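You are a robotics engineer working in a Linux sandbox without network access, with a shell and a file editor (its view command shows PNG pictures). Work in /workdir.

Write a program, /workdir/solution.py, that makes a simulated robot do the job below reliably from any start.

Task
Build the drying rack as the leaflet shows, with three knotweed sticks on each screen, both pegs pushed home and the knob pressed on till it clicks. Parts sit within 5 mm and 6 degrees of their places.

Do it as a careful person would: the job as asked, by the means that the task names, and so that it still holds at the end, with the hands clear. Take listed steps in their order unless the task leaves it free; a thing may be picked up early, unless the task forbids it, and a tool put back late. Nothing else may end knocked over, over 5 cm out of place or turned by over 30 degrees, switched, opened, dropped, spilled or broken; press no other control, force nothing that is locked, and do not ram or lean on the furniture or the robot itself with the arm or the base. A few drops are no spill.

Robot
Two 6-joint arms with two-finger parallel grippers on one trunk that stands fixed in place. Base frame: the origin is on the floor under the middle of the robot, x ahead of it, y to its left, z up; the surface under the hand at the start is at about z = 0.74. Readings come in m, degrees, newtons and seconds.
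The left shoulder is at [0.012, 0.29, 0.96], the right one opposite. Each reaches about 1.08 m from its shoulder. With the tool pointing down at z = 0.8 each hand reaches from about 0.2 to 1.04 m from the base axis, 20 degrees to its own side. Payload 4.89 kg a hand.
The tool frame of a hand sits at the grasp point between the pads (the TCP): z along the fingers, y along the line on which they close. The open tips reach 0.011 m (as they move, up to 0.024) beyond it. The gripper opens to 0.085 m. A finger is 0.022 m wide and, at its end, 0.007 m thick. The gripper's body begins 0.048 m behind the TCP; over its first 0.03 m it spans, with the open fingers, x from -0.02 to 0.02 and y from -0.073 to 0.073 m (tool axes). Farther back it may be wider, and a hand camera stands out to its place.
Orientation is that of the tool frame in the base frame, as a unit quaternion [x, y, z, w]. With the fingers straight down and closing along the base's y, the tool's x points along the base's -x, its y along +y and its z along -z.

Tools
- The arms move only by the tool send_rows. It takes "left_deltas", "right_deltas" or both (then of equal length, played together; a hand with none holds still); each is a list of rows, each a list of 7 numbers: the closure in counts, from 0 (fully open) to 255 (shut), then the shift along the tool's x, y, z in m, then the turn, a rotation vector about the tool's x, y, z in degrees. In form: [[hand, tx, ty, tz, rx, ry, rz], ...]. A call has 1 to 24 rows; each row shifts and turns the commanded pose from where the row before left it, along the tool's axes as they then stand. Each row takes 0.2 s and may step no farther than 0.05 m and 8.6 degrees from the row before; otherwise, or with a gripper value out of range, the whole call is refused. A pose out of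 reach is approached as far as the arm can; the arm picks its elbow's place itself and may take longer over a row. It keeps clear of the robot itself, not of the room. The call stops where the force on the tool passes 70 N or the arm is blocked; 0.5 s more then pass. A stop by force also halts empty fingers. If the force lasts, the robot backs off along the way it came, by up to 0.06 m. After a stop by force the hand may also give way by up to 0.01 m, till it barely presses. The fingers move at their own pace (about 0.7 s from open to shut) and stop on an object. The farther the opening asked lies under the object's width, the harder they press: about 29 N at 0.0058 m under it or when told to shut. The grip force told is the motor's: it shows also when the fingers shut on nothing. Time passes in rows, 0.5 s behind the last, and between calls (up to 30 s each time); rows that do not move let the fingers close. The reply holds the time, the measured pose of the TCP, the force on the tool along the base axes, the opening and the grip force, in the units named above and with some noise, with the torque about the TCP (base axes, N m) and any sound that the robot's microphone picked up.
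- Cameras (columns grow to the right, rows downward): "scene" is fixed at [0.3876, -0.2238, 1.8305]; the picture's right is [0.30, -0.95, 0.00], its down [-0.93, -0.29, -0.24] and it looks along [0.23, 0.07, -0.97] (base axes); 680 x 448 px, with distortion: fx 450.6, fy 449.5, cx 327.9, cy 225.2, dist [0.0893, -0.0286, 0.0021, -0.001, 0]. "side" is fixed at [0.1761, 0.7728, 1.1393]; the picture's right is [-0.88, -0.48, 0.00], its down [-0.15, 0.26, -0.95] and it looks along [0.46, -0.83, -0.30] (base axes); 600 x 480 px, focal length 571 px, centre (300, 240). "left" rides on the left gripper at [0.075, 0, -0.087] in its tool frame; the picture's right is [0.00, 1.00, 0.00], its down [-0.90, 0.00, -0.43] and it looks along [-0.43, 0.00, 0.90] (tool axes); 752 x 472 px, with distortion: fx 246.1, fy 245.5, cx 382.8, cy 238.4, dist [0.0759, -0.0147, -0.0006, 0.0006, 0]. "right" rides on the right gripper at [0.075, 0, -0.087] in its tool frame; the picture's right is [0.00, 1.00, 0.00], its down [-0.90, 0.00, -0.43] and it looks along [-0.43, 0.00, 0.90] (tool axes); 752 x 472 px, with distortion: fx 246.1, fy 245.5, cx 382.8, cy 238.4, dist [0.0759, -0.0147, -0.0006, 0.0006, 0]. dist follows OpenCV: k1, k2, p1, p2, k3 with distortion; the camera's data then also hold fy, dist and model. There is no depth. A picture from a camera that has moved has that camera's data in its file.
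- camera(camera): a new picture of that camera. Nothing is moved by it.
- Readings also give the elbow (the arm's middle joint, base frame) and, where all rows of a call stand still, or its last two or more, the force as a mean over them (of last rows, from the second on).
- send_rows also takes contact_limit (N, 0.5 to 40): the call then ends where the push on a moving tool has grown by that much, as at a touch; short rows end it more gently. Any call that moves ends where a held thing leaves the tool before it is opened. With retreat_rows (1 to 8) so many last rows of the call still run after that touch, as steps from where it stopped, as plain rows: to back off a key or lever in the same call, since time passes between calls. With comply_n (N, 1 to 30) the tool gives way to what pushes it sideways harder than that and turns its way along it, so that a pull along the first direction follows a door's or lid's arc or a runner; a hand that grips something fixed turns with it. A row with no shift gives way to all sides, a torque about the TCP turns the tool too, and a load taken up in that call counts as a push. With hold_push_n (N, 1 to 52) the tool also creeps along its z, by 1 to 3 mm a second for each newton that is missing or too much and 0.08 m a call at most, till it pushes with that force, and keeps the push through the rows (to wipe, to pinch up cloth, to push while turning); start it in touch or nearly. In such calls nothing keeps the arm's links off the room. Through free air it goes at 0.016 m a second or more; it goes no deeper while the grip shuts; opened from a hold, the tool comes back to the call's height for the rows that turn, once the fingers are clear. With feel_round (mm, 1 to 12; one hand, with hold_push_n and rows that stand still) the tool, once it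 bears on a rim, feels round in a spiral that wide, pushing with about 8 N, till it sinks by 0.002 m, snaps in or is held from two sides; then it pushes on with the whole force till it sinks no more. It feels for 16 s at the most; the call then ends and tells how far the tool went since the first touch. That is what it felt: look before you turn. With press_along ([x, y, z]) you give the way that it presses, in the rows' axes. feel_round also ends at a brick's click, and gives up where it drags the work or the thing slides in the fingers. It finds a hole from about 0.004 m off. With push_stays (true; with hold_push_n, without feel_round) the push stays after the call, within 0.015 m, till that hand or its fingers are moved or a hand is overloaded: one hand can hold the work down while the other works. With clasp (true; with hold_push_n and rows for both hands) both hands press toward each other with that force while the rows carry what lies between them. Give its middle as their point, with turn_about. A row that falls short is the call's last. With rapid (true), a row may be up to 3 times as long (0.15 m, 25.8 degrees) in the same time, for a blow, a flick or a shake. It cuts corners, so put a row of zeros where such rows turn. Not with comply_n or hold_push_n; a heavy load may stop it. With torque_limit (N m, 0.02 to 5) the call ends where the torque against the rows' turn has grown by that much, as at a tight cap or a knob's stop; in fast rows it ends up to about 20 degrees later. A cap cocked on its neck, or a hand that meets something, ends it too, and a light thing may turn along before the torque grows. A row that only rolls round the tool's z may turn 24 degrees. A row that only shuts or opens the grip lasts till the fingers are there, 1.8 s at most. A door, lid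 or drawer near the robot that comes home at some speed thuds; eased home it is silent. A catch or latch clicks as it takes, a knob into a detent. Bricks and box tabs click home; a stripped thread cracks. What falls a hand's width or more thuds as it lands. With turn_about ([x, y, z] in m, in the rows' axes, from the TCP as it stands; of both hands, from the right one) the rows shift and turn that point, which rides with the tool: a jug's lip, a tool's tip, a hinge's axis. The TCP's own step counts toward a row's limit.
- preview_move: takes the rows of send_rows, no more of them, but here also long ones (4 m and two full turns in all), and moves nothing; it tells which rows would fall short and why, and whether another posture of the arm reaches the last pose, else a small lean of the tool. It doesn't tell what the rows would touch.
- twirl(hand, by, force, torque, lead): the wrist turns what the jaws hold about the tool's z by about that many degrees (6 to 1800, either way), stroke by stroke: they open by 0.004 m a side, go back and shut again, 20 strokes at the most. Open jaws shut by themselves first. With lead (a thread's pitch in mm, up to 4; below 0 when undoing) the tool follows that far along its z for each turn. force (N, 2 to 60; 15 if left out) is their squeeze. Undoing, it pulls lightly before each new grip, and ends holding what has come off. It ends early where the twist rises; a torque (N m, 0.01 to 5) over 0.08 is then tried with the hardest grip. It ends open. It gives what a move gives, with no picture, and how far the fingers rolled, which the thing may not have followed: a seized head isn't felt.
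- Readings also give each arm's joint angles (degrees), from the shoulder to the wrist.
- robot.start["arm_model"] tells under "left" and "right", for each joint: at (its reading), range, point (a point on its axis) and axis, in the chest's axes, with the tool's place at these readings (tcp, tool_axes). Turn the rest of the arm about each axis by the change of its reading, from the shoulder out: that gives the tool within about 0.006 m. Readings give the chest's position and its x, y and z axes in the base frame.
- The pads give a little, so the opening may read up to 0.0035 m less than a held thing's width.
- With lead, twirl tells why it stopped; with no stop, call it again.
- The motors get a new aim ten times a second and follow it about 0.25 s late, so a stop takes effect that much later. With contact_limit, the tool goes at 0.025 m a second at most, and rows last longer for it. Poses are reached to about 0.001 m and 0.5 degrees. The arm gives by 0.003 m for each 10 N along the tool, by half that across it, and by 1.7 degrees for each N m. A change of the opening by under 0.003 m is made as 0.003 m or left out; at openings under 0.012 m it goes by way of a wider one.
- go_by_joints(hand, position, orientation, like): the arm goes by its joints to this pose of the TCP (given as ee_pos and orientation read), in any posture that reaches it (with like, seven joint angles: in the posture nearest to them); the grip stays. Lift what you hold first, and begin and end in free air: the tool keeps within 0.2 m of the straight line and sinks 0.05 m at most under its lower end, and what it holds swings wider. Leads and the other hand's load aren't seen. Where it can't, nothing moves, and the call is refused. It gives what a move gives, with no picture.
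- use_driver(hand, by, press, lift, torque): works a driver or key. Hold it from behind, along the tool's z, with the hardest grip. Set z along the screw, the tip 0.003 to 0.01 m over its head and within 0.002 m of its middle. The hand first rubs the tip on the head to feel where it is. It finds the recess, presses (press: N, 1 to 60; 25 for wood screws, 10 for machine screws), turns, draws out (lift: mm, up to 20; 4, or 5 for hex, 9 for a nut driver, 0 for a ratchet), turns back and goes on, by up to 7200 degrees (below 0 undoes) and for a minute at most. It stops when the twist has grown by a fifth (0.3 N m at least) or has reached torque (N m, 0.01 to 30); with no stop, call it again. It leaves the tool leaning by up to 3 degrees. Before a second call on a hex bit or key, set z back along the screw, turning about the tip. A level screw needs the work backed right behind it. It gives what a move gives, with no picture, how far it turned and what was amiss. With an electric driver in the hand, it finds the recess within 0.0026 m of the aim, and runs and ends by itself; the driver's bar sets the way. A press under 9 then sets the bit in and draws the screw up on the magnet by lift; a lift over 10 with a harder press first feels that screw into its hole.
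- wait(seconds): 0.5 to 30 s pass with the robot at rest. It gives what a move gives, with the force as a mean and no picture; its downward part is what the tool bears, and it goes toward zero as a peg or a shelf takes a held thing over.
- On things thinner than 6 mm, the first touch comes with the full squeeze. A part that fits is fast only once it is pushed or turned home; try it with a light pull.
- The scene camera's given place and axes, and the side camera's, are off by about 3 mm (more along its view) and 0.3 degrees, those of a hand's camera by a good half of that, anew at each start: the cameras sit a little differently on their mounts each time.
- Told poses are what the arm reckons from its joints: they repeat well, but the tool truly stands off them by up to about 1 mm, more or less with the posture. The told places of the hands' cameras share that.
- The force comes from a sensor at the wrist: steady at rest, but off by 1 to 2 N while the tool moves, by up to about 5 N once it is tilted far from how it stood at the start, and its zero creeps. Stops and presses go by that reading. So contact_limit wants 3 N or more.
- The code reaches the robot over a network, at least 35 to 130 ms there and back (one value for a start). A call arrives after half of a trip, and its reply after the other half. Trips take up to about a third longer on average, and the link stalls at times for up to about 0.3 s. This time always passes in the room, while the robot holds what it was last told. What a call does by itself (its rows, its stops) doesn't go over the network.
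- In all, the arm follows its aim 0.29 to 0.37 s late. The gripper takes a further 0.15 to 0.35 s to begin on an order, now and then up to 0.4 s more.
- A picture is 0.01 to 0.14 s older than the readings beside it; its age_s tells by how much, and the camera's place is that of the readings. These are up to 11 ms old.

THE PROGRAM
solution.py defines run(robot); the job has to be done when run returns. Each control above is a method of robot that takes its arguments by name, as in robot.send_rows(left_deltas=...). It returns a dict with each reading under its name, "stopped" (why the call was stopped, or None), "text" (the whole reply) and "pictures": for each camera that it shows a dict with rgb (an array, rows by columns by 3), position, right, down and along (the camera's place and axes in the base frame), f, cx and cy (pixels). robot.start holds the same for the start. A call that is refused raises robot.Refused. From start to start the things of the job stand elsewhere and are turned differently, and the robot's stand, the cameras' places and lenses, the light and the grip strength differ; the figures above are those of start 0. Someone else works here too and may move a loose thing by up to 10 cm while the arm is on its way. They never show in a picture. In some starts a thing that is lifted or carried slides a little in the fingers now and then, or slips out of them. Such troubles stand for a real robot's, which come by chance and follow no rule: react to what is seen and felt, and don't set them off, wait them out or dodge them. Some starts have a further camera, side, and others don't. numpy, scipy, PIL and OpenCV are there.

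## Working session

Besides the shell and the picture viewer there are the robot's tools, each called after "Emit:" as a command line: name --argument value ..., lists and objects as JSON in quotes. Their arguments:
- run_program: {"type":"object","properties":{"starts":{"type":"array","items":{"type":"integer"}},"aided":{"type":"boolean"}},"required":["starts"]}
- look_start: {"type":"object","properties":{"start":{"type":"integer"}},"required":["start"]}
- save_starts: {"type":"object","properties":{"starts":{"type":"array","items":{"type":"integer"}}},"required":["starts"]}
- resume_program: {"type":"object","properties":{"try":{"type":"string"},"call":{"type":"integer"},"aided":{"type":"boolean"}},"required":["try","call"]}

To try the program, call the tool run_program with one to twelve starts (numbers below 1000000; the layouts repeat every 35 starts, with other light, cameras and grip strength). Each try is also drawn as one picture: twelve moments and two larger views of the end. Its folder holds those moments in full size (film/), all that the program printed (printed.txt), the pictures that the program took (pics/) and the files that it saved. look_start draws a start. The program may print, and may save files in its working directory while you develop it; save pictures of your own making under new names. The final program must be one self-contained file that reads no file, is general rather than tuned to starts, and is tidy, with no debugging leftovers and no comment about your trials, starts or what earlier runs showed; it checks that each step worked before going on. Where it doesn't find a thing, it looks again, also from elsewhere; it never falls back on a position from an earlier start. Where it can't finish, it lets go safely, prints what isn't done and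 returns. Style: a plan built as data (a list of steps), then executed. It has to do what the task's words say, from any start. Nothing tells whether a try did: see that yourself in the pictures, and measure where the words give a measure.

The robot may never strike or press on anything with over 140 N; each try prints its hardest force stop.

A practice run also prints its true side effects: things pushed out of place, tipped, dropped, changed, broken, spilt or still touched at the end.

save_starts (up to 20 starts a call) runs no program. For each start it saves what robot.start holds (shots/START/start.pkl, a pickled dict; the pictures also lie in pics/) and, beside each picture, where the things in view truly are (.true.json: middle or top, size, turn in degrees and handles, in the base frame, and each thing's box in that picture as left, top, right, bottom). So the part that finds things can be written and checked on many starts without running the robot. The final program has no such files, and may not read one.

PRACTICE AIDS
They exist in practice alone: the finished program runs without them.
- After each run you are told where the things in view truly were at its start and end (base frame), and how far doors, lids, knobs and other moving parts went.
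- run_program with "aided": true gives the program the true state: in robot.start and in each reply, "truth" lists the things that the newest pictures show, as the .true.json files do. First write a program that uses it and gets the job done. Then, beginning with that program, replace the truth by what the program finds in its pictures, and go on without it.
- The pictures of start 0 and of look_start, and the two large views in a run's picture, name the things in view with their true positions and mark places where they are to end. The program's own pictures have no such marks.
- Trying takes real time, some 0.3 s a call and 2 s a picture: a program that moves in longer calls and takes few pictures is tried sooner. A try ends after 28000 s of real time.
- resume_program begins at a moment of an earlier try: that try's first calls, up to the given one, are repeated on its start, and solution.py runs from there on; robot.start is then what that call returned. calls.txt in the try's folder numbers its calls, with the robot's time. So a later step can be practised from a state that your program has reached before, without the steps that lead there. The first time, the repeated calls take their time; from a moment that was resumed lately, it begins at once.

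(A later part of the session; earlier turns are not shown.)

View /workdir/work/m2.png

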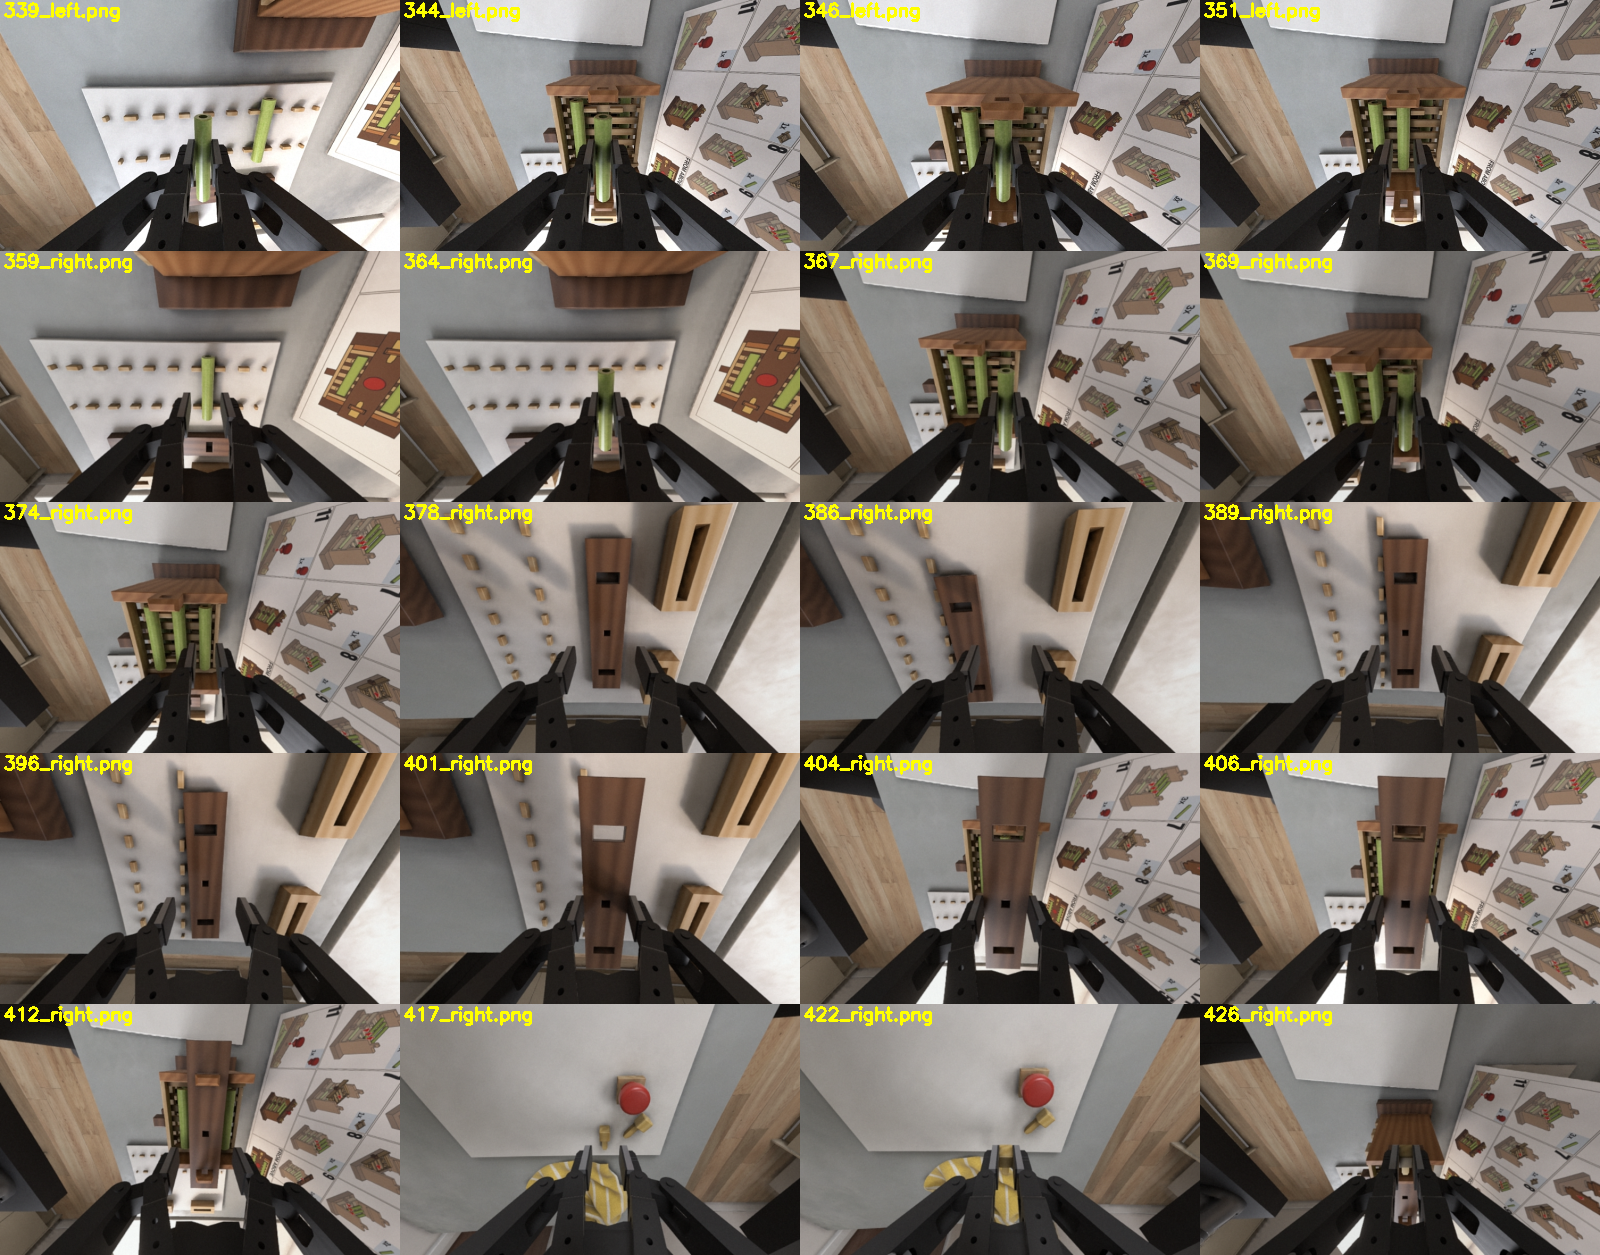

